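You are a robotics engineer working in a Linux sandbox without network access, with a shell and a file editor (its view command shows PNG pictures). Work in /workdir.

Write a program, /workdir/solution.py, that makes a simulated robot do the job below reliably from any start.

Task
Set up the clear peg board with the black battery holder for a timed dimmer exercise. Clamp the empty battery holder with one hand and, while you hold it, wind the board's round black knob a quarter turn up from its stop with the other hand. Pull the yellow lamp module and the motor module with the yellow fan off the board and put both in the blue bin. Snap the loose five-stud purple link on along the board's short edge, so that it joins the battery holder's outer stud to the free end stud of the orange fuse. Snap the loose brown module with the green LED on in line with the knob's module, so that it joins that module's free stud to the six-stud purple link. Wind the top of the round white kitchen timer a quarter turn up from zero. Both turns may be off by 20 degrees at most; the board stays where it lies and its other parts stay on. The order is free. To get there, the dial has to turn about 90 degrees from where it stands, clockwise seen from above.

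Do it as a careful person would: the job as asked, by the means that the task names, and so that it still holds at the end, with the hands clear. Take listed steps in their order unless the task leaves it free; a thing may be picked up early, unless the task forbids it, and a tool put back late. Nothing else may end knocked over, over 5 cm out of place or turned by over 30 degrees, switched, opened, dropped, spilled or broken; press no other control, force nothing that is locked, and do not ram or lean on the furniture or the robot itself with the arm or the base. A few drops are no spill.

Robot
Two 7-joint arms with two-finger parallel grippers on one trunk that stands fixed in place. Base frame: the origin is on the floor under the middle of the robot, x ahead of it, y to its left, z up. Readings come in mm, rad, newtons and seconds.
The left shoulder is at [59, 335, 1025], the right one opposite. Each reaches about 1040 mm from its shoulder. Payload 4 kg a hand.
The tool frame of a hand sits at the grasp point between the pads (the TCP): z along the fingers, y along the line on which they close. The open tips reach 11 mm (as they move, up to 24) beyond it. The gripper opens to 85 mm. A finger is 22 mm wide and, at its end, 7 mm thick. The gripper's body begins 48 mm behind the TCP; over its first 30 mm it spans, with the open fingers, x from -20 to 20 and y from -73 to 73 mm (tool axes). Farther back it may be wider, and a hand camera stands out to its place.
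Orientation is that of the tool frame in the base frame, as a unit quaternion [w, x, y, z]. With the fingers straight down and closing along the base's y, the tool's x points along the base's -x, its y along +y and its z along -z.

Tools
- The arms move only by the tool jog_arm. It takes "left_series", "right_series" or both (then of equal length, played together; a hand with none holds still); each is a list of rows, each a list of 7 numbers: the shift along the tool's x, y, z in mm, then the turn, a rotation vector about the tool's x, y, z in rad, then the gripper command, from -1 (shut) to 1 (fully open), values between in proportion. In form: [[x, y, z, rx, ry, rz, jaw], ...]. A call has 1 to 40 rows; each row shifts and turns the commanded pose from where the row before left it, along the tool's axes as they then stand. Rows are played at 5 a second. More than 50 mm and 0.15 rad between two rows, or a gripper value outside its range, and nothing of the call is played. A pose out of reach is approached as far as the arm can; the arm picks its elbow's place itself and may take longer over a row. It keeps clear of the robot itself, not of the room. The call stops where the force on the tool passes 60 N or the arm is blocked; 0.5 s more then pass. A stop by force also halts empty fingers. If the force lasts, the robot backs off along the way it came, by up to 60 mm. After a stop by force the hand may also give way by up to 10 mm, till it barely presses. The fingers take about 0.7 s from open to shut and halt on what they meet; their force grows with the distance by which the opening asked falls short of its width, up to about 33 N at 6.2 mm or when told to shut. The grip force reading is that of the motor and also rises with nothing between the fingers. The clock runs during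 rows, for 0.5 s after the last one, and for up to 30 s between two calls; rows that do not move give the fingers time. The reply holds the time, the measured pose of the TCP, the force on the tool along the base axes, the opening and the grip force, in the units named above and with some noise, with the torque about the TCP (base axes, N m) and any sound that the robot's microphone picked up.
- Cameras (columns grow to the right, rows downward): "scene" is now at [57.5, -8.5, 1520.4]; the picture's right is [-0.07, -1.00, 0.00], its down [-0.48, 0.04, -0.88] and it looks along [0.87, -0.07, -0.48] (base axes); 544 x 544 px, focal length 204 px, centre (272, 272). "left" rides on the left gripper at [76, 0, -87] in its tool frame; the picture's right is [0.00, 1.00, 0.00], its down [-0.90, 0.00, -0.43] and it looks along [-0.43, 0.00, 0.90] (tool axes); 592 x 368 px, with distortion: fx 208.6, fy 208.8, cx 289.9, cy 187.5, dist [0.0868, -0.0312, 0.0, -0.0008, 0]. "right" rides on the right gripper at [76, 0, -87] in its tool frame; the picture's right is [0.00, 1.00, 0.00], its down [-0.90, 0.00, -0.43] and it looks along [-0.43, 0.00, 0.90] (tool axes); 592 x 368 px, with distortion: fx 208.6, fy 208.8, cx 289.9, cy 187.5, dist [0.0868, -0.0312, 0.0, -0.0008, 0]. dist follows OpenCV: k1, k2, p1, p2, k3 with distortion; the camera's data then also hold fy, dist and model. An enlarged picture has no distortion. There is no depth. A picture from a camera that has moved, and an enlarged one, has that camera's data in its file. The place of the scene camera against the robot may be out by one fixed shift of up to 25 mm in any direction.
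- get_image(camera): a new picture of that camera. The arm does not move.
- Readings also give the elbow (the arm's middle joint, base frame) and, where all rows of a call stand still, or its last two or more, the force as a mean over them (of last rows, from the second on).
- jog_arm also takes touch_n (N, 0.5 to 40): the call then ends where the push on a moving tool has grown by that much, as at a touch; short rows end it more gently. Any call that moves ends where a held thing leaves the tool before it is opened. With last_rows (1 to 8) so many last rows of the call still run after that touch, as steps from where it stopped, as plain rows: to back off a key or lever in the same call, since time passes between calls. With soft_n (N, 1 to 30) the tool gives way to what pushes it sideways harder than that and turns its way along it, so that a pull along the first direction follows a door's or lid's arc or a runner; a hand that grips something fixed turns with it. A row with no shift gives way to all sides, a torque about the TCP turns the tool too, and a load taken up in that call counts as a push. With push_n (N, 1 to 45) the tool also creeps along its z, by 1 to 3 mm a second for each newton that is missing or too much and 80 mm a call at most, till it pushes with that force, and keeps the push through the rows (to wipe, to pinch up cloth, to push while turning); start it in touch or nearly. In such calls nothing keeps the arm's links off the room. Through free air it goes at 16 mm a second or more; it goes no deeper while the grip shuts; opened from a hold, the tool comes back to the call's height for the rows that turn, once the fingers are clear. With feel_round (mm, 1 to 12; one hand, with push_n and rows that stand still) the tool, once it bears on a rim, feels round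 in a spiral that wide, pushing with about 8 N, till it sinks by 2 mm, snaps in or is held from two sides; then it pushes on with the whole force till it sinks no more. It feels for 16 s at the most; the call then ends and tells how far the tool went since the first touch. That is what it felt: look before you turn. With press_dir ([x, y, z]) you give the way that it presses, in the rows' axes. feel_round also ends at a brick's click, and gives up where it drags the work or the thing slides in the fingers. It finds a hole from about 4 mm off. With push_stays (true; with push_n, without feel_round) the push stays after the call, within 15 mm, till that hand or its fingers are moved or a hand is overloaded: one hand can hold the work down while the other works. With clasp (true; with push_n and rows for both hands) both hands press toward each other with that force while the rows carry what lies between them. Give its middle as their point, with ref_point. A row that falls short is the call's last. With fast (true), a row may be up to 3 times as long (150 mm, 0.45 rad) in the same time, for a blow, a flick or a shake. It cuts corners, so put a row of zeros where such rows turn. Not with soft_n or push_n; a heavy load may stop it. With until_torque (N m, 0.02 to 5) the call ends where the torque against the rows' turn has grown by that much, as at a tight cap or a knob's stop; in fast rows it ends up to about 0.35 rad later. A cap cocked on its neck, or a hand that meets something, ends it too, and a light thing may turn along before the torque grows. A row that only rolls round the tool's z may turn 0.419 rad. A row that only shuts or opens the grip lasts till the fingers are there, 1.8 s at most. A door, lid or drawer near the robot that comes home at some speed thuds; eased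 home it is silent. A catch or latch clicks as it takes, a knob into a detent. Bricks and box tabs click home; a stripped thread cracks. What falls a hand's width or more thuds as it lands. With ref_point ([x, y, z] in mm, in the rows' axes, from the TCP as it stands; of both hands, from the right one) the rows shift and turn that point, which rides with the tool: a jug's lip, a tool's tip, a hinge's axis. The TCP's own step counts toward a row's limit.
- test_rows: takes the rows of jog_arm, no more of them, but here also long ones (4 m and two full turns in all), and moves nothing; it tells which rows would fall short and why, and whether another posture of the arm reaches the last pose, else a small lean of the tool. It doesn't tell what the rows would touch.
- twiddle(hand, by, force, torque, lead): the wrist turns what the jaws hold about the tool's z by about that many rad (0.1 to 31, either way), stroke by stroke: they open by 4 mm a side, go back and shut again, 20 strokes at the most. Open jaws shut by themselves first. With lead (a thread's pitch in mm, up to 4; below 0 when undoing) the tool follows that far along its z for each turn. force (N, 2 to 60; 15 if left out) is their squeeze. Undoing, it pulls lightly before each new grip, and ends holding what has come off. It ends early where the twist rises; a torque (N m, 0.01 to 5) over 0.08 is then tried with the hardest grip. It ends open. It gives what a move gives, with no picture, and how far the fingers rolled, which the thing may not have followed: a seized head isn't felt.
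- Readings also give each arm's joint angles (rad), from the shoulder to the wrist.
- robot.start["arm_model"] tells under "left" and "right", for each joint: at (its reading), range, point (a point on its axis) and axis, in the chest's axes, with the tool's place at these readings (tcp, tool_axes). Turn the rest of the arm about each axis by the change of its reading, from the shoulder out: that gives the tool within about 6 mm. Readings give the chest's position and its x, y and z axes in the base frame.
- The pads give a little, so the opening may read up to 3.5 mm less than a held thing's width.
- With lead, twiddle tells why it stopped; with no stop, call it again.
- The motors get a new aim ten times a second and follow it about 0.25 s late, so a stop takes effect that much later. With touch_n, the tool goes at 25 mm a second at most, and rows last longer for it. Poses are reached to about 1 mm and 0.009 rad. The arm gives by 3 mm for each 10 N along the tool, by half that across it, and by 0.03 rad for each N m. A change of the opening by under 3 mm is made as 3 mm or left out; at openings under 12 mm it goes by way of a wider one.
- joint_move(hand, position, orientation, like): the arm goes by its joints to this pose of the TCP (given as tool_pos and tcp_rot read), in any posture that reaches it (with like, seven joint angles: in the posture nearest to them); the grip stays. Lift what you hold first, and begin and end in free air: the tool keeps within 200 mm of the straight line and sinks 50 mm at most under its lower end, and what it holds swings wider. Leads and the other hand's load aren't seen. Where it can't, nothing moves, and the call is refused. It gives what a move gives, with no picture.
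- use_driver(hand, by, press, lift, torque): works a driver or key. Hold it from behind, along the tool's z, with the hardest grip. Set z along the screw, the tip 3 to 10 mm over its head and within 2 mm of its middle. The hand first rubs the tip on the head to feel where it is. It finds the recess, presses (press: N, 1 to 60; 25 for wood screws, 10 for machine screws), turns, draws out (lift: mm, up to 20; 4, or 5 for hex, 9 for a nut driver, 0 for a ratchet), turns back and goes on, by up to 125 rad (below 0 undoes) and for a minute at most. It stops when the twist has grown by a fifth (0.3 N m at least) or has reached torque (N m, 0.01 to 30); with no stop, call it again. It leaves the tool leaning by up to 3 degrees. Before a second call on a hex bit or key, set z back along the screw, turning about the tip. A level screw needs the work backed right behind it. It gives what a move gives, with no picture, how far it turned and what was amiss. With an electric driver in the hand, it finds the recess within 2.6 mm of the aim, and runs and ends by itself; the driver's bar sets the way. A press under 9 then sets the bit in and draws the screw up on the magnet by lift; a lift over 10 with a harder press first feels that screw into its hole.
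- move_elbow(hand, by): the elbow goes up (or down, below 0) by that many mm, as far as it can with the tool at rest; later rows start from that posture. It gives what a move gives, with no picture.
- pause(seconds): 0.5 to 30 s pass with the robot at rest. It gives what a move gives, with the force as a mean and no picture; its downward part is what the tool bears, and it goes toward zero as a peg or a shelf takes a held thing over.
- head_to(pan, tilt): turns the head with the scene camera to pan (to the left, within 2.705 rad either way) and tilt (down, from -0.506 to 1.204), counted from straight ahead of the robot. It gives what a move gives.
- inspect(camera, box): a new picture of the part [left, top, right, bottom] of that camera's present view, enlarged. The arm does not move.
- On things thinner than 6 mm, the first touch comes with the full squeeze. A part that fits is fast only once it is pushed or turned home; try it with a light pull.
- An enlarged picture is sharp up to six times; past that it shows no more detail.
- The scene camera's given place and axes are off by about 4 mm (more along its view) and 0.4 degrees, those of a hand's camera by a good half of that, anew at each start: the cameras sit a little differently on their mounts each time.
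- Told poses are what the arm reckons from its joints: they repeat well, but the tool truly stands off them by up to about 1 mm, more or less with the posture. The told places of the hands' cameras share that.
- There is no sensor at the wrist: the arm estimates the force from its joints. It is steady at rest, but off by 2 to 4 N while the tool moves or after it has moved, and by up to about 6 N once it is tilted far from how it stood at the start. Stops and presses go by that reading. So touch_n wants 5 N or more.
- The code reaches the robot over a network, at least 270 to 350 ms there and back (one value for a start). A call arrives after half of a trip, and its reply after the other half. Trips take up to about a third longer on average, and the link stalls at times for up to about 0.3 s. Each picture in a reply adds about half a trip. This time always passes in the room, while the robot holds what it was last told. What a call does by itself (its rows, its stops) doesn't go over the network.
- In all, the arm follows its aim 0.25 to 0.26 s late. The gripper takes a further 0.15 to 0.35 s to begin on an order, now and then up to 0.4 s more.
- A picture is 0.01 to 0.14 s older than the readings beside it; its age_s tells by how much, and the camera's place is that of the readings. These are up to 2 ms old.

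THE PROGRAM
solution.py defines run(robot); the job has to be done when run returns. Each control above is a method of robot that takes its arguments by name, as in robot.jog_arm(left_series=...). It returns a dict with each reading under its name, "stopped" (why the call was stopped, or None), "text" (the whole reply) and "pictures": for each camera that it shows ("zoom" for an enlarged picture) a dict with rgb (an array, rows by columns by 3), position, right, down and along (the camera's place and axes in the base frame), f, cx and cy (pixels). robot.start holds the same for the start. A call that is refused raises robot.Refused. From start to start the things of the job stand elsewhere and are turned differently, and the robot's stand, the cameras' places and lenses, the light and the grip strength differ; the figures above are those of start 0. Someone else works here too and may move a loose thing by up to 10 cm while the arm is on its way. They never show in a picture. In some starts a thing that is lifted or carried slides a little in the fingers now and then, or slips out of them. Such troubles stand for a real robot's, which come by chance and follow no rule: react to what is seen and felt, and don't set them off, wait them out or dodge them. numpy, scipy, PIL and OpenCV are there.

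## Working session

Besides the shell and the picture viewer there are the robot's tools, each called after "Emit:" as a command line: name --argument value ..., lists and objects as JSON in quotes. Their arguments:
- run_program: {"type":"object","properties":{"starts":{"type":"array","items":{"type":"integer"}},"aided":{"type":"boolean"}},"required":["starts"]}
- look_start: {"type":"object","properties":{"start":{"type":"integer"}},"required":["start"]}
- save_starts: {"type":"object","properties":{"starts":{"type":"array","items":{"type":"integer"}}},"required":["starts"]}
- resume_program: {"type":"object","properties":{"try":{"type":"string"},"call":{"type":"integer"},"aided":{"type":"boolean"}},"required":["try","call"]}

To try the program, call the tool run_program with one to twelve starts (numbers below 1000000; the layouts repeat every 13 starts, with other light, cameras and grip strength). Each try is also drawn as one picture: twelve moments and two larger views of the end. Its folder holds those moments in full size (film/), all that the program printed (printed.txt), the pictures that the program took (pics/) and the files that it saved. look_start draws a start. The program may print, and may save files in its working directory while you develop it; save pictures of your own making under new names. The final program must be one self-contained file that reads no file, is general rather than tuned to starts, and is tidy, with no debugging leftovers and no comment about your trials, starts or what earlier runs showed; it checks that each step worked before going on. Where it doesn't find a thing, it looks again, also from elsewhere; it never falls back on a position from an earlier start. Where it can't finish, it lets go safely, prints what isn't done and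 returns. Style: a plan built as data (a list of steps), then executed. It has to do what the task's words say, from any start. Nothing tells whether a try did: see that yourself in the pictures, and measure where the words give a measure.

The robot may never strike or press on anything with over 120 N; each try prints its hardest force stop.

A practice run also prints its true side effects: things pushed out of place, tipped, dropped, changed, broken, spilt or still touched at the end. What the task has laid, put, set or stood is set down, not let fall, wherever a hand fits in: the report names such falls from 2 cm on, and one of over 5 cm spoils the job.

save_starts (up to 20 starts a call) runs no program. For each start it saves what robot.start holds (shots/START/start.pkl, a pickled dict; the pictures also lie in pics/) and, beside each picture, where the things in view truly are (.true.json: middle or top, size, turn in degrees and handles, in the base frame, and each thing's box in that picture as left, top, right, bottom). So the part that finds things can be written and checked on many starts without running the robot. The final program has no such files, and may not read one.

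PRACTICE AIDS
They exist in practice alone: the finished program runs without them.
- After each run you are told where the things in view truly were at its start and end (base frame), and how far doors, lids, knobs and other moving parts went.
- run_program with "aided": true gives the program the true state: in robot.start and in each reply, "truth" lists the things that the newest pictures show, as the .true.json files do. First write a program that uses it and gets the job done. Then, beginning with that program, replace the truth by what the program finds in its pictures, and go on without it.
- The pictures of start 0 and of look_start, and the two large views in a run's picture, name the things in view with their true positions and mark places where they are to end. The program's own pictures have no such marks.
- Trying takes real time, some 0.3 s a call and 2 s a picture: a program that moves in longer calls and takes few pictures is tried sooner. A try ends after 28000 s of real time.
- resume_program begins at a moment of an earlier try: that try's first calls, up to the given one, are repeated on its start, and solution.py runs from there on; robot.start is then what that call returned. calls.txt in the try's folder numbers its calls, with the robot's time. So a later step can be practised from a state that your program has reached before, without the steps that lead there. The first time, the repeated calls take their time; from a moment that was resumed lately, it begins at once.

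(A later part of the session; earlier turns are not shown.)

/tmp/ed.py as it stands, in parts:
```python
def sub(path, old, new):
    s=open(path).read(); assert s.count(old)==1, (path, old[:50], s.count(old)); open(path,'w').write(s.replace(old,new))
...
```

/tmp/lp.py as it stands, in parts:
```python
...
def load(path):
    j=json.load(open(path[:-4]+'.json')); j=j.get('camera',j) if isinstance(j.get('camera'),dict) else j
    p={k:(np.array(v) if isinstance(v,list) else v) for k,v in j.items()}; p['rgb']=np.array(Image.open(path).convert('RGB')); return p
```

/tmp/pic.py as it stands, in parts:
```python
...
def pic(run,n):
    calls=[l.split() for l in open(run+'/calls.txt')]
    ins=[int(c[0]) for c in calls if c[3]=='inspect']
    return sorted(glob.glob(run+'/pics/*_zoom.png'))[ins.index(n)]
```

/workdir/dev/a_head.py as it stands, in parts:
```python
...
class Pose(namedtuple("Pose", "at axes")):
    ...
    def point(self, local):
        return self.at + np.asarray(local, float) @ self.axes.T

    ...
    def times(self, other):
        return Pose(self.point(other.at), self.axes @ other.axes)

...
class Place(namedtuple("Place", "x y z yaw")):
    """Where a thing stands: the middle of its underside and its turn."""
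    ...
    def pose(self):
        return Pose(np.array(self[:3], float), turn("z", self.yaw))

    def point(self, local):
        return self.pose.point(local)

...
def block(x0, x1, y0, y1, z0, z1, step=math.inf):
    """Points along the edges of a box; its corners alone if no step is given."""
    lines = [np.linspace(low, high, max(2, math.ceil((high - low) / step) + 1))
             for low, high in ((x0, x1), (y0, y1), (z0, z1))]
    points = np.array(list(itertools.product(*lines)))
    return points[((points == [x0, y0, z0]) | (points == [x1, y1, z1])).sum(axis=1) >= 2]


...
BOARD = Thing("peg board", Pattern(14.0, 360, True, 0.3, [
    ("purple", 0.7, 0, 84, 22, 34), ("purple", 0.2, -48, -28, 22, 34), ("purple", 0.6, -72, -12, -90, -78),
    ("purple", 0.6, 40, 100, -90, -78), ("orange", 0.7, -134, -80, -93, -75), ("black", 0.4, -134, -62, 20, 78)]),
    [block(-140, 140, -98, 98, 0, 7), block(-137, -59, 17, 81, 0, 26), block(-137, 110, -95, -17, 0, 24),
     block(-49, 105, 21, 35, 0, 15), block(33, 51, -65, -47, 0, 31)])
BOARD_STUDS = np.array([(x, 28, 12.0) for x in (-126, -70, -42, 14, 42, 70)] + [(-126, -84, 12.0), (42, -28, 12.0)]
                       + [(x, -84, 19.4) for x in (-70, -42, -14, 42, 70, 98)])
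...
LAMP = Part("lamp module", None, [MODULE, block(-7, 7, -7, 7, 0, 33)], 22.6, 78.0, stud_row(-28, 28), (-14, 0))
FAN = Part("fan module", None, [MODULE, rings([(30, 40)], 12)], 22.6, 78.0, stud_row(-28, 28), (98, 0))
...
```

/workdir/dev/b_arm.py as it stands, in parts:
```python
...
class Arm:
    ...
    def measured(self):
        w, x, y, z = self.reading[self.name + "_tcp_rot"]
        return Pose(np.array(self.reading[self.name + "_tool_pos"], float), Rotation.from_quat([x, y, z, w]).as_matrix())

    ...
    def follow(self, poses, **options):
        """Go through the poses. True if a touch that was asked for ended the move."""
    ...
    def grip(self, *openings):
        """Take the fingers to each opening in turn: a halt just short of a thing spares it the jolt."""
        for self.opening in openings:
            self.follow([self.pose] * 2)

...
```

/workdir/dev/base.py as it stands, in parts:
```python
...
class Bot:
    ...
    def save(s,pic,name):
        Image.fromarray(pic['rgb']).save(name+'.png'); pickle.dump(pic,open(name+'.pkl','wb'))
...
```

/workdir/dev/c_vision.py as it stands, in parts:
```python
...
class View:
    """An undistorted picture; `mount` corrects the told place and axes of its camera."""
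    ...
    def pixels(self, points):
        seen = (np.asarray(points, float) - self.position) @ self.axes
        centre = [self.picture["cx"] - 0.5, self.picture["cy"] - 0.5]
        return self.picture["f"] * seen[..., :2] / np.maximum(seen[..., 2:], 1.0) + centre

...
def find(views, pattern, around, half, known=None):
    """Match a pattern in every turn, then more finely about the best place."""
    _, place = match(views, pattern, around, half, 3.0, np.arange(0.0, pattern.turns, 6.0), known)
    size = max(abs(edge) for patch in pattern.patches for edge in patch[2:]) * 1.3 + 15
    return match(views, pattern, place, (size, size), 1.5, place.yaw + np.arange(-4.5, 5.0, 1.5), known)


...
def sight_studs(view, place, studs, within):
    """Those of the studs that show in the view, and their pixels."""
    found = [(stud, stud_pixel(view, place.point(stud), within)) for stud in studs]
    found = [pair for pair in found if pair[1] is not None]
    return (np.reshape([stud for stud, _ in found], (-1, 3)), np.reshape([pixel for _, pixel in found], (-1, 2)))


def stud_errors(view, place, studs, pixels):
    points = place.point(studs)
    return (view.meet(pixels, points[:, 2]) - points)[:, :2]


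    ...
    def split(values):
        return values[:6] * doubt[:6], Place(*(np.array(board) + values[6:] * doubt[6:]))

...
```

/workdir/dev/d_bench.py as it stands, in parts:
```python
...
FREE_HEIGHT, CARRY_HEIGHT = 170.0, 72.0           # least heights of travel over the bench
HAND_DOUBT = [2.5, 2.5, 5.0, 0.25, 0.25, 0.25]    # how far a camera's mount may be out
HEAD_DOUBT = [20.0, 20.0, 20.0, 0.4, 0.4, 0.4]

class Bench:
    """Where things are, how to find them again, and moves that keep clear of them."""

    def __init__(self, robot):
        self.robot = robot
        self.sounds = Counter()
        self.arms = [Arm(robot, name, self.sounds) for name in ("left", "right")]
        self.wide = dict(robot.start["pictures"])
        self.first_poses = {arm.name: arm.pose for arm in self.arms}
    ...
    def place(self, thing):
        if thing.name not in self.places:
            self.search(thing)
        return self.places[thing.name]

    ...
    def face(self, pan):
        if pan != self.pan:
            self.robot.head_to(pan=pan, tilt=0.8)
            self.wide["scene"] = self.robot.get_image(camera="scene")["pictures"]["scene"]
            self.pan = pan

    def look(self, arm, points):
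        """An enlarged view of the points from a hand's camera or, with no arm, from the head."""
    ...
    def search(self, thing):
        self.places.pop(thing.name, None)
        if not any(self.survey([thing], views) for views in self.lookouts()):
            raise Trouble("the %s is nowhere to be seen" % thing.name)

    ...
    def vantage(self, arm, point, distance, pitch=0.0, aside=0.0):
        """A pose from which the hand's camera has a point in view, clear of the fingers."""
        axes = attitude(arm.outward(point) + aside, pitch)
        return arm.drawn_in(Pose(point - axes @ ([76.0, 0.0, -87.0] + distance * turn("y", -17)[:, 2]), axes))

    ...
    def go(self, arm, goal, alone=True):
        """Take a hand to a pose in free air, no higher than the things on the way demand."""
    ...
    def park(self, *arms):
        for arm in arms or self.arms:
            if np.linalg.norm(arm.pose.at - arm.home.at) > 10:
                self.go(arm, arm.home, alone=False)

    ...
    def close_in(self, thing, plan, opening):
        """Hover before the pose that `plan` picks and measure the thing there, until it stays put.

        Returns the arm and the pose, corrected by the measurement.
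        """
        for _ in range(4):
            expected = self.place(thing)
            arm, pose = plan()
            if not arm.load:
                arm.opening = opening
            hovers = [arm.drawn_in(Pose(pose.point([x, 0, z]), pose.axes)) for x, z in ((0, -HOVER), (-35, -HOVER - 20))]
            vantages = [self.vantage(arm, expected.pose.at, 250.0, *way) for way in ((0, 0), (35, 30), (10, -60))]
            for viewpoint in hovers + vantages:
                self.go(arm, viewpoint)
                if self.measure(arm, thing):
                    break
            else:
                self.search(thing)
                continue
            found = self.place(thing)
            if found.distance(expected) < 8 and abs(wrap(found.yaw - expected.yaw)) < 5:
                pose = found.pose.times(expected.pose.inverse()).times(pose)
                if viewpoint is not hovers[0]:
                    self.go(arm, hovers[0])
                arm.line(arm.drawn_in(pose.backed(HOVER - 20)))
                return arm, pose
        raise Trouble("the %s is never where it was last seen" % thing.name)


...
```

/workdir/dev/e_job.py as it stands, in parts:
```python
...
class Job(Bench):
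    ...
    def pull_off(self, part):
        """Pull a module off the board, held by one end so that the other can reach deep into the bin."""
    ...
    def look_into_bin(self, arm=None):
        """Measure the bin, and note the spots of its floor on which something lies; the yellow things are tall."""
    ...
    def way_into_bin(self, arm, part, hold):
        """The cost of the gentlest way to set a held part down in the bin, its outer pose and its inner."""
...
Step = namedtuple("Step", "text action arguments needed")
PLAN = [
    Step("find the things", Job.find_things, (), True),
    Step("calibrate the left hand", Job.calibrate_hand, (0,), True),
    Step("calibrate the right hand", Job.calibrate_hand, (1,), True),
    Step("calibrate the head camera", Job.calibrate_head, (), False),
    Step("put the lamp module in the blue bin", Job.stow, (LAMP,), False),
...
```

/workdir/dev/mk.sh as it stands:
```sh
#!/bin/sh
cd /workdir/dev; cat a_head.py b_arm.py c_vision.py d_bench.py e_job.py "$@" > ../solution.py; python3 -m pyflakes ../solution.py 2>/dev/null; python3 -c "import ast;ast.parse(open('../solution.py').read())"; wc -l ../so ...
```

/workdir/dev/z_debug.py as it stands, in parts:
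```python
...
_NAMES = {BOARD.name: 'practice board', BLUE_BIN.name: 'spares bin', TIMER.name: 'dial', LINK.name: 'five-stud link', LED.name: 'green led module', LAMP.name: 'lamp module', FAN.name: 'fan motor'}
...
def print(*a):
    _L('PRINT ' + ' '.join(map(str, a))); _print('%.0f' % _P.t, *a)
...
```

```bash
cd /workdir/runs; grep -E "MEASURE|SURVEY|==" 052_start237/log.txt | cut -c1-250 | head -20; awk '$1>=38 && $1<=58' 052_start237/log.txt | grep jog | cut -c1-200; cat 052_start237/printed.txt | tail -30 | cut -c1-300; ls 052_start237/pics | tail -30; cat /tmp/pic.py /tmp/lp.py /tmp/ed.py
```

```text
  0   0.0 == find the things 
 10  13.9 SURVEY {'peg board': array([434.,  96., 900., 102.]), 'blue bin': array([844. , -35. , 900. , 291.5]), 'red bin': array([ 822.5, -495.5,  900. ,  266.8]), 'kitchen timer': array([ 654.5, -267. ,  900. ,    0. ])}
 10  13.9 == calibrate the left hand 
 19  48.3 == calibrate the right hand 
 29  79.0 == calibrate the head camera 
 37  84.5 SURVEY {'blue bin': array([867.5, -49. , 899.3, 291.8]), 'red bin': array([ 846.5, -512.5,  899.3,  266.8]), 'kitchen timer': array([ 678.5, -282. ,  899.3,    0. ]), 'five-stud link': array([630.5, 229.5, 899.3,   0. ]), 'LED module': arra
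 37  84.5 == put the lamp module in the blue bin 
 39  97.4 MEASURE r blue bin ok [863.  -49.  899.3 293.8] truth None
 41 112.6 MEASURE r peg board ok [458.7  83.  899.3 102.1] truth None
 49 132.7 MEASURE r blue bin ok [862.5 -49.  899.3 293.8] truth None
 55 150.5 MEASURE r blue bin ok [862.5 -49.  899.3 293.8] truth None
 55 150.5 == put the fan module in the blue bin 
 57 152.6 MEASURE r blue bin ok [863.  -49.  899.3 293.8] truth None
 61 171.7 MEASURE l peg board ok [451.1  97.1 899.2 102.4] truth None
 63 179.5 MEASURE l peg board ok [451.2  97.  899.2 102.3] truth None
 70 200.3 MEASURE r blue bin ok [862.5 -49.  899.3 293.8] truth None
 73 213.3 MEASURE l peg board ok [457.7  82.4 899.2 102.1] truth None
 75 221.2 MEASURE l peg board ok [457.1  82.3 899.2 102.1] truth None
 84 245.5 MEASURE r blue bin ok [863.  -49.  899.3 293.8] truth None
 38  97.4   jog r n=20  p=[ 755.1  -89.2 1107. ] F=[-1.7 -0.3  0.4] w=0.0 g=22 q7=0.08  
 40 112.6   jog r n=30  p=[ 399.7   55.4 1001.8] F=[-0.9 -1.8 -0.1] w=32.0 g=0 q7=1.98  
 42 115.2   jog r n=1  p=[409.5  57.9 984.1] F=[-2.1 -0.4 -0.5] w=32.0 g=0 q7=1.97  
 43 118.3   jog r n=11 {'touch_n': 8.0} p=[427.7  62.  938. ] F=[-1.3 -0.5 -1. ] w=32.0 g=0 q7=1.91  
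 44 120.1   jog r n=2  p=[427.6  61.9 938.5] F=[-1.3 -0.5 -0.4] w=22.5 g=28 q7=1.91  
 45 122.2   jog r n=6  p=[427.8  61.4 962.8] F=[-1.4 -0.4 -0.8] w=22.5 g=28 q7=1.96  ['heard: pop']
 46 123.6   jog r n=3  p=[408.9  58.  985.2] F=[-1.6 -0.7  0.5] w=22.5 g=30 q7=1.96  
 47 131.4   jog r n=30  p=[ 748.4  -50.8 1108.6] F=[-0.8 -0.6 -0.3] w=22.5 g=29 q7=-0.58  
 48 132.7   jog r n=2  p=[ 760.5  -54.1 1113.1] F=[-0.6  0.   0.1] w=22.5 g=28 q7=-0.68  
 50 139.9   jog r n=29 {'touch_n': 8.0} p=[840.2 -75.7 997.9] F=[-1.  -0.3  0.2] w=22.5 g=29 q7=-0.67  
 51 142.4   jog r n=8 {'touch_n': 5.0} p=[851.1 -78.9 978.9] F=[-1.4  0.4  1. ] w=22.5 g=28 q7=-0.67  
 52 144.0   jog r n=2  p=[851.1 -78.9 978.9] F=[-1.6  0.5  0.2] w=31.2 g=0 q7=-0.67  
 53 147.7   jog r n=14  p=[ 760.8  -54.5 1114.5] F=[-1.7 -1.3 -0.9] w=31.2 g=0 q7=-0.69  
 54 150.5   jog r n=10  p=[ 748.4  -88.2 1107.5] F=[-1.4 -0.1 -0.6] w=31.2 g=0 q7=0.06  
 56 152.6   jog r n=3  p=[ 748.3  -89.5 1106.1] F=[-1.5 -0.6 -0.6] w=31.2 g=0 q7=0.04  
 58 163.2   jog r n=19  p=[ 300.2 -471.3 1180. ] F=[-0.4 -0.3  0.1] w=31.2 g=0 q7=0.49  
187 put the fan module in the blue bin: the left hand met something on its way in
236 put the fan module in the blue bin: the fan module slipped out of the fingers
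^^^^^^^^^^^^^^^^^^^^^
  File "solution.py", line 800, in <genexpr>
    if not any(self.survey([thing], views) for views in self.lookouts()):
               ~~~~~~~~~~~^^^^^^^^^^^^^^^^
  File "solution.py", line 1490, in g
    r = f(*a, **k); _L('%s %s' % (name.upper(), show(r, *a))); return r
  File "solution.py", line 793, in survey
    place = self.spot(thing, views, WORK_AREA._replace(z=self.level), WORK_HALF)
  File "solution.py", line 780, in spot
    score, place = find(views, thing.pattern, around, half, self.unlike(thing))
                   ~~~~^^^^^^^^^^^^^^^^^^^^^^^^^^^^^^^^^^^^^^^^^^^^^^^^^^^^^^^^
  File "solution.py", line 517, in find
    _, place = match(views, pattern, around, half, 3.0, np.arange(0.0, pattern.turns, 6.0), known)
                                                                       ^^^^^^^^^^^^^
AttributeError: 'NoneType' object has no attribute 'turns'

sounds P@122 P@230 thud@236
065_zoom.json
065_zoom.png
073_zoom.json
073_zoom.png
075_zoom.json
075_zoom.png
080_zoom.json
080_zoom.png
083_zoom.json
083_zoom.png
092_zoom.json
092_zoom.png
096_zoom.json
096_zoom.png
099_zoom.json
099_zoom.png
109_zoom.json
109_zoom.png
112_zoom.json
112_zoom.png
113_zoom.json
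113_zoom.png
114_zoom.json
114_zoom.png
115_zoom.json
115_zoom.png
116_zoom.json
116_zoom.png
117_zoom.json
117_zoom.png
import glob
def pic(run,n):
    calls=[l.split() for l in open(run+'/calls.txt')]
    ins=[int(c[0]) for c in calls if c[3]=='inspect']
    return sorted(glob.glob(run+'/pics/*_zoom.png'))[ins.index(n)]
import sys,json,glob,builtins
from PIL import Image
for f in ('a_head','b_arm','c_vision','d_bench','e_job'): exec(open('/workdir/dev/%s.py'%f).read())
np.set_printoptions(precision=1,suppress=True,linewidth=180)
def load(path):
    j=json.load(open(path[:-4]+'.json')); j=j.get('camera',j) if isinstance(j.get('camera'),dict) else j
    p={k:(np.array(v) if isinstance(v,list) else v) for k,v in j.items()}; p['rgb']=np.array(Image.open(path).convert('RGB')); return p
def sub(path, old, new):
    s=open(path).read(); assert s.count(old)==1, (path, old[:50], s.count(old)); open(path,'w').write(s.replace(old,new))
def between(path, a, b, new):
    s=open(path).read(); i=s.index(a); j=s.index(b,i); open(path,'w').write(s[:i]+new+s[j:])
```

View /workdir/runs/052_start237/film.png

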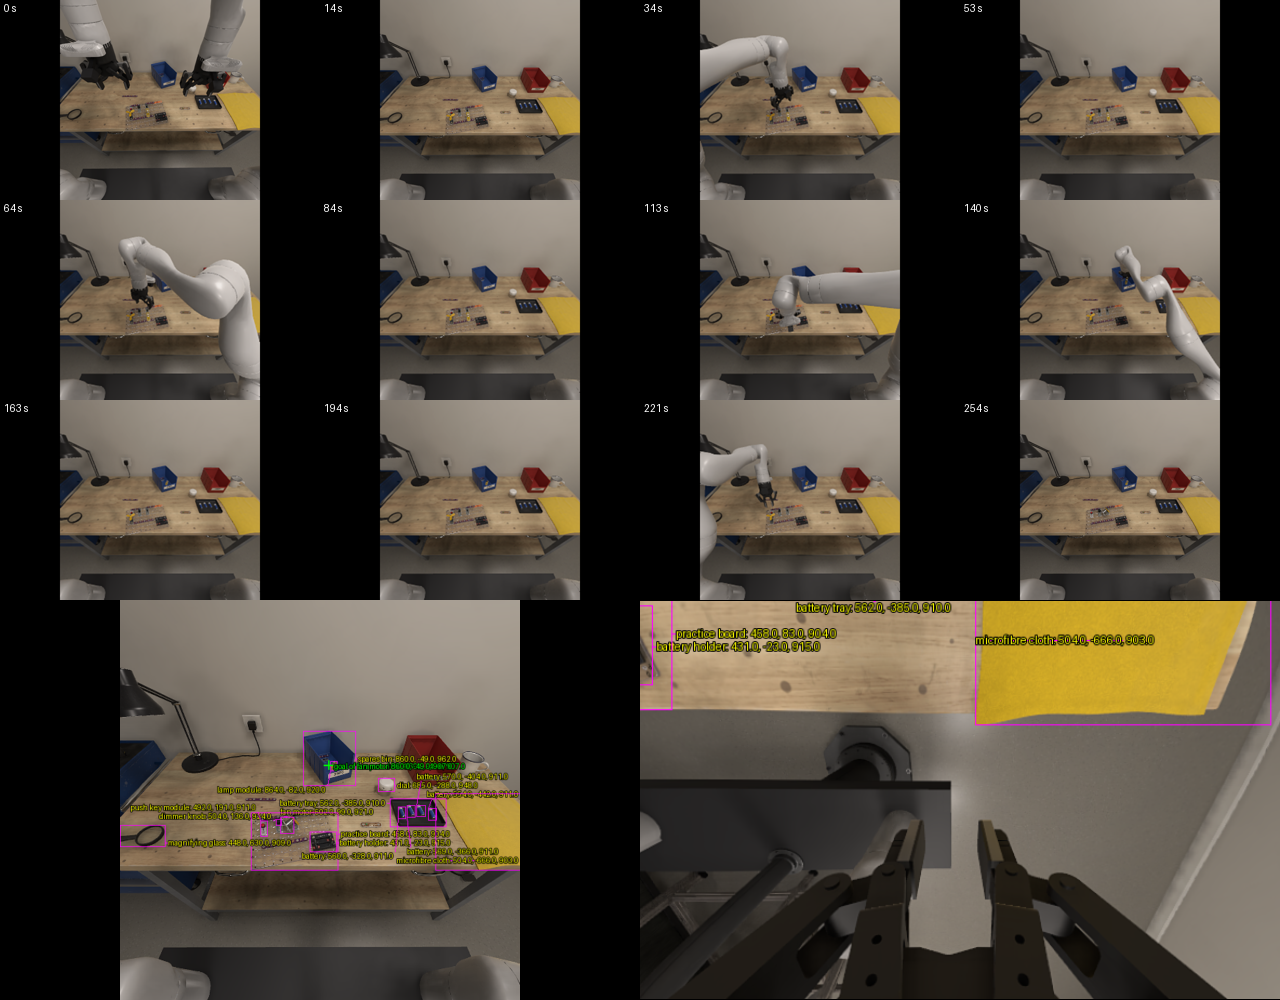

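```bash
cd /workdir/runs; cat > /tmp/q1.py <<'E'
exec(open('/tmp/lp.py').read()); exec(open('/tmp/pic.py').read())
run='052_start237'
ims=[]
for n in (61,63):
    p=load(pic(run,n)); v=View(p,np.zeros(6)); im=p['rgb'].copy()
    for pl,c in ((Place(451.1,97.1,899.2,102.4),(255,0,0)),(Place(457.5,82.4,899.2,102.1),(0,255,0))):
        for q in v.pixels(pl.point(BOARD_STUDS)): cv2.circle(im,tuple(int(round(a)) for a in q),4,c,1)
        s,px=sight_studs(v,pl,BOARD_STUDS,2.5)
        print(n,c,len(s),np.linalg.norm(stud_errors(v,pl,s,px),axis=1), s[:,:2].tolist())
    print(find([v],BOARD.pattern,Place(458,83,899.2,102),(230,230)))
    ims.append(im); print(im.shape)
Image.fromarray(np.vstack(ims)).save('/tmp/a.png')
E
python3 /tmp/q1.py
```

```text
61 (255, 0, 0) 0 [] []
61 (0, 255, 0) 0 [] []
(0.48153364658355713, Place(x=np.float64(452.0), y=np.float64(87.5), z=899.2, yaw=np.float64(105.0)))
(373, 592, 3)
63 (255, 0, 0) 0 [] []
63 (0, 255, 0) 0 [] []
(0.47413110733032227, Place(x=np.float64(452.0), y=np.float64(87.5), z=899.2, yaw=np.float64(105.0)))
(373, 592, 3)
```

View /tmp/a.png

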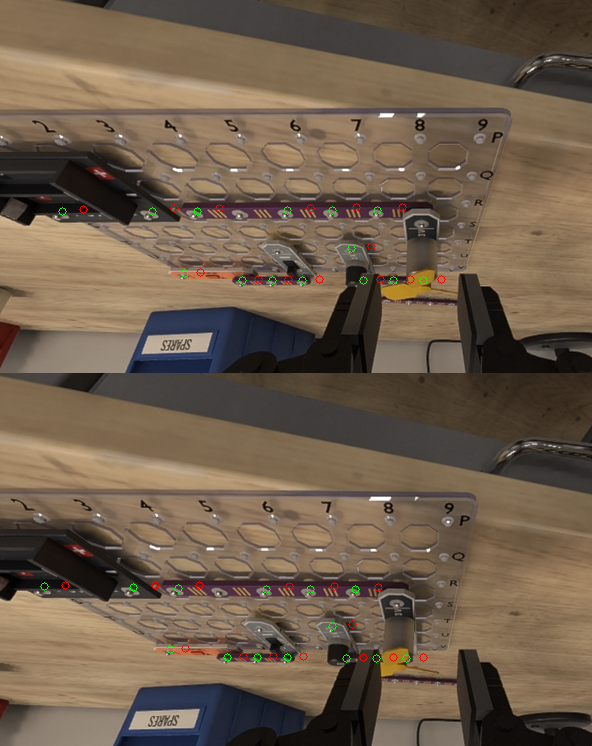

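```bash
cd /workdir/runs; cat > /tmp/q2.py <<'E'
exec(open('/tmp/lp.py').read()); exec(open('/tmp/pic.py').read())
run='052_start3571'
ims=[np.array(Image.open(pic(run,n)))[:368] for n in (113,120,142,173)]
Image.fromarray(np.vstack([np.hstack(ims[:2]),np.hstack(ims[2:])])).save('/tmp/a.png')
E
python3 /tmp/q2.py; for r in 05[012]_*; do grep -E "RELEASE|OFF_SEAT|MEASURE . (five|LED)" $r/log.txt | awk -v r=$r '/RELEASE/{rel=$0; n=0; next} /OFF_SEAT/{ if(rel!=""){split(rel,a,"err"); print r, substr(rel,18,8), "err" a[2], "->", $4, last; rel=""}} /MEASURE/{split($0,b,"ok"); last=substr(b[2],1,32)}'; done
```

```text
051_start45  five-st err [-0.7 -0.1  1.3] -> 0.9  [630.3 154.1 913.6 -90. ] truth
051_start45  LED mod err [ 0.3 -0.4  2.6] -> 0.0  [ 557.6 -199.   899.6   -0.1] t
051_start46  five-st err [0.3 0.3 1.3] -> 0.6  [588.8  77.4 913.1 176.9] truth
051_start46  LED mod err [ 0.5 -0.5  0.9] -> 0.6  [421.4  55.8 913.1 177.3] truth
051_start47  five-st err [-0.1 -0.4  1.2] -> 0.4  [495.8 303.6 912.8 -92.1] truth
051_start47  LED mod err [ 1.  -0.1  1. ] -> 0.4  [516.6 133.9 913.  -92.1] truth
051_start48  five-st err [ 1.  -0.7  1.2] -> 0.2  [501.8 275.9 913.3 -89.5] truth
051_start48  LED mod err [-0.1  0.7  2.8] -> 0.6  [531.2 110.6 913.4 -89.2] truth
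051_start49  five-st err [0.6 0.6 0.8] -> 0.8  [619.6 130.9 912.4 159.2] truth
051_start49  LED mod err [ 0.7 -0.2  1. ] -> 0.2  [454.1 166.5 912.6 158.8] truth
051_start50  five-st err [0.3 0.7 1.3] -> 0.9  [511.6 197.4 913.1 -89.3] truth
051_start50  LED mod err [ 0.4 -0.3  0.2] -> 0.4  [540.   29.3 913.2 -89.5] truth
051_start51  five-st err [0.9 0.6 1.6] -> 4.2  [531.2 152.6 911.5 -92. ] truth
051_start51  five-st err [ 0.5 -0.5  1.4] -> 0.6  [528.9 152.4 912.8 -90. ] truth
051_start51  LED mod err [ 0.7 -0.2  4.2] -> 0.6  [557.8 -14.2 912.9 -90.6] truth
052_start1004  five-st err [-0.3  0.5  1.2] -> 0.7  [513.7 -34.8 913.5 102.8] truth
052_start1004  LED mod err [ 1.3 -0.4  1.4] -> 0.4  [449.7 121.1 913.9 102.6] truth
052_start101  five-st err [0.7 0.2 1. ] -> 0.2  [618.6 130.8 913.2 158.8] truth
052_start101  LED mod err [0.3 0.7 1.4] -> 0.3  [451.2 167.6 913.4 158.5] truth
052_start130007  five-st err [0.8 0.9 2.6] -> 0.2  [590.7  77.1 912.9 177.8] truth
052_start130007  LED mod err [-1.  -0.5  0.9] -> 0.6  [422.1  54.1 913.7 177.5] truth
052_start20011  five-st err [ 1.3 -0.7  1. ] -> 0.8  [356.9  93.1 913.2 -44. ] truth
052_start20011  LED mod err [ 0.4 -0.3  1.1] -> 1.8  [500.2  -3.3 911.7 -43.9] truth
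052_start3571  five-st err [-0.1 -0.1  1.2] -> 2.9  [507.1 278.3 914.  -90. ] truth
052_start3571  LED mod err [0.6 0.2 1.6] -> 4.2  [535.1 107.3 913.4 -84.8] truth
052_start3571  LED mod err [-0.2 -0.1  0.9] -> 0.4  [536.3 109.6 913.  -90.1] truth
052_start500321  five-st err [ 0.5 -0.1  1. ] -> 0.5  [511.5 -32.9 913.4 102.3] truth
052_start500321  LED mod err [-0.2 -0.3  4.9] -> 0.5  [449.7 125.2 913.4 101.3] truth
052_start58  five-st err [0.1 0.5 1.1] -> 1.1  [626.9 141.8 913.4 -90.2] truth
052_start58  LED mod err [-0.6  0.2  1.6] -> 0.7  [654.7 -24.  913.4 -89.9] truth
052_start64422  five-st err [0.1 0.3 1.3] -> 0.7  [587.2  78.8 913.  177.9] truth
052_start64422  LED mod err [ 0.7 -1.1  1.1] -> 0.3  [418.   55.3 913.1 178.1] truth
052_start7783  five-st err [ 1.  -0.2  1.2] -> 0.8  [503.8 281.4 913.1 -89.8] truth
052_start7783  LED mod err [ 1.  -0.5  2.3] -> 0.9  [533.8 112.6 913.2 -91.4] truth
```

View /tmp/a.png

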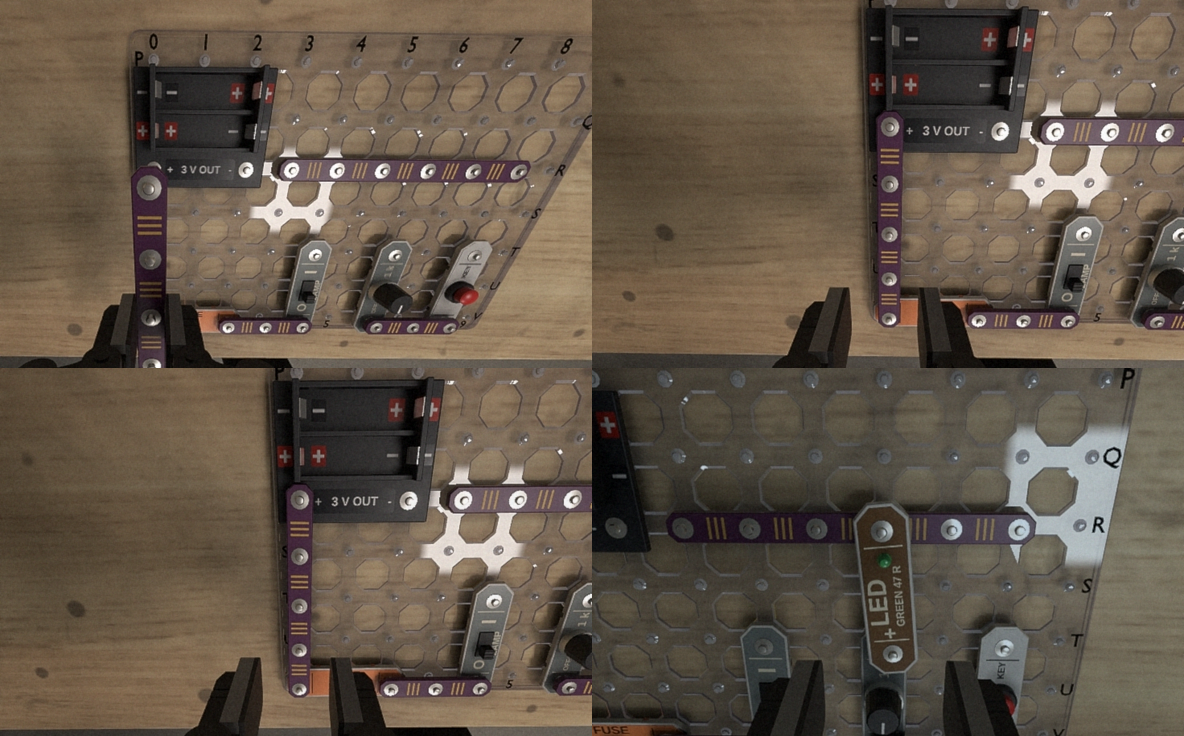

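```bash
cd /workdir/runs; cat ../dev/layouts.py | cut -c1-600; cat > /tmp/q3.py <<'E'
import glob,re,numpy as np,collections
D=collections.defaultdict(list)
for r in sorted(glob.glob('05[012]_*')):
    k=int(r.split('start')[1]); first={}; 
    for l in open(r+'/log.txt'):
        m=re.search(r'MEASURE . (.*?) ok \[(.*?)\]',l)
        if m and m.group(1) not in first: first[m.group(1)]=np.array(m.group(2).split(),float)[[0,1]].round().astype(int).tolist()
    D[k%13].append((k,first))
for L in sorted(D):
    for k,f in D[L]: print(L,k,[f.get(n) for n in ('peg board','blue bin','five-stud link','LED module','kitchen timer')])
E
python3 /tmp/q3.py
```

```text
LAY={0:((639,70,-90),(775,-258),(911,25,-141),(539,-150)),1:((620,102,-90),(748,-242),(907,59,-150),(520,-118)),2:((530,-5,-168),(573,-218),(864,-118,72),(478,-200)),
3:((457,83,102),(685,-288),(860,-49,-66),(504,-200)),4:((467,28,-43),(747,-395),(870,-93,-160),None),5:((472,143,78),(856,-119),(817,171,70),(513,-200)),
6:((657,20,-90),(851,-308),(894,-32,-169),(557,-200)),7:((459,54,178),(599,-367),(781,-115,176),(402,-150)),8:((520,177,-93),(644,-70),(911,1,-67),(520,-92)),
9:((532,153,-90),(613,-91),(829,-56,31),(520,-100)),10:((490,151,159),(815,4),(797,186,-4),(470,-57)),11:((541,70,-90),(764,-139),(766,292,6),(441,-150)),12:((556,20,-90),(712,-218),(904,152,-39),(456,-200))}
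0 39 [[639, 71], [911, 26], [669, 281], [539, -149], [775, -258]]
1 40 [[621, 103], [908, 60], [651, 313], [521, -117], [748, -242]]
2 41 [[530, -5], [864, -118], [608, 230], [478, -200], [572, -218]]
3 42 [[456, 83], [861, -48], [633, 230], [504, -199], [684, -287]]
3 1004 [[457, 83], [862, -48], [635, 230], [504, -201], [684, -288]]
3 237 [[459, 83], [863, -49], None, None, None]
3 500321 [[457, 84], [862, -48], [633, 231], [504, -200], [684, -288]]
4 43 [[468, 28], [870, -94], [662, 180], [530, -251], [746, -395]]
4 20011 [[467, 28], [872, -93], [661, 180], [532, -250], [747, -394]]
5 44 [[474, 143], [817, 172], [644, 230], [514, -201], [856, -120]]
6 45 [[658, 21], [896, -32], [688, 232], [558, -199], [852, -308]]
6 58 [[656, 19], [894, -32], [686, 229], [556, -200], [850, -308]]
7 46 [[459, 54], [782, -116], [533, 281], [403, -149], [599, -367]]
7 130007 [[460, 54], [782, -116], [533, 280], [403, -150], [599, -368]]
7 64422 [[459, 55], [782, -115], [531, 282], [402, -148], [599, -366]]
8 47 [[520, 177], [912, 1], [649, 338], [520, -92], [644, -70]]
9 48 [[531, 154], [829, -54], [650, 329], [520, -99], [612, -91]]
9 3571 [[532, 152], [829, -56], [651, 330], [521, -101], [614, -91]]
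9 7783 [[532, 153], [830, -55], [649, 331], [520, -100], [613, -91]]
10 49 [[490, 152], [798, 190], [600, 375], [471, -57], [816, 5]]
10 101 [[490, 150], [798, 186], [600, 373], [469, -56], [815, 5]]
11 50 [[540, 70], [766, 293], [570, 280], [440, -149], [764, -138]]
12 51 [[557, 20], [906, 154], [586, 231], [456, -199], [712, -218]]
```

```bash
cd /workdir/dev; cat > y_drop.py <<'E'


# ---- experiment: drop the modules and photograph them
import pickle
_SHOTS = []
def _drop(self, part):
    rng = np.random.default_rng(int(abs(self.robot.start['left_tool_pos'][0]) * 10 + self.robot.start['pictures']['scene']['rgb'].sum() % 1000) + len(part.name))
    self.look_into_bin()
    arm = self.pull_off(part)
    _, outer, _ = self.way_into_bin(arm, part, arm.load.hold)
    route = arm.route(outer, outer.at[2])
    arm.follow(route[:int(len(route) * rng.uniform(0.3, 0.7))])
    point = arm.measured.times(arm.load.hold).at; high = point[2]
    arm.load = None; arm.grip(45.0)
    point[2] = self.level + 15
    self.park(); self.face(0.0)
    views = [self.look(None, point + block(-150, 150, -150, 150, -15, 30))]
    arm = min(self.arms, key=lambda arm: np.linalg.norm(arm.shoulder - point))
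    for pitch, aside in ((15, 0), (-25, 0), (-25, 90), (-25, -90)):
        try:
            self.go(arm, self.vantage(arm, point, 260.0, pitch, aside))
            views.append(self.look(arm, point + block(-130, 130, -130, 130, -15, 30)))
        except Trouble as t:
            print(pitch, aside, t)
    T = self.robot.T.get(_NAMES[part.name])
    print(part.name, 'from', point.round(), round(high), T and {k: T[k] for k in T if k in ('centre', 'yaw', 'tilt')})
    _SHOTS.append(dict(part=part.name, point=point, level=self.level, truth=T, views=[(v.picture, self.mounts['scene' if not i else arm.name]) for i, v in enumerate(views)], places={k: tuple(v) for k, v in self.places.items()}))
    pickle.dump(_SHOTS, open('shots.pkl', 'wb'))
PLAN[4:-1] = [Step('drop lamp', _drop, (LAMP,), False), Step('drop fan', _drop, (FAN,), False)]
ATTEMPTS = 1
E
python3 - <<'E'
exec(open('/tmp/ed.py').read())
sub('/workdir/dev/d_bench.py','''            for viewpoint in hovers + vantages:
                self.go(arm, viewpoint)''','''            for viewpoint in [hover for hover in hovers if slant(hover, expected) < 50] + vantages:
                self.go(arm, viewpoint)''')
sub('/workdir/dev/d_bench.py','''class Bench:''','''def slant(pose, place):
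    """How far from the vertical a hand's camera sees a place."""
    ray = pose.point(CAMERA) - place.pose.at
    return math.degrees(math.atan2(math.hypot(*ray[:2]), ray[2]))


class Bench:''')
sub('/workdir/dev/d_bench.py','''point - axes @ ([76.0, 0.0, -87.0] + distance''','''point - axes @ (CAMERA + distance''')
sub('/workdir/dev/d_bench.py','''HAND_DOUBT = [''','''CAMERA = np.array([76.0, 0.0, -87.0])             # in the tool frame
HAND_DOUBT = [''')
E
./mk.sh y_drop.py z_debug.py
```

```text
1553 ../solution.py
```

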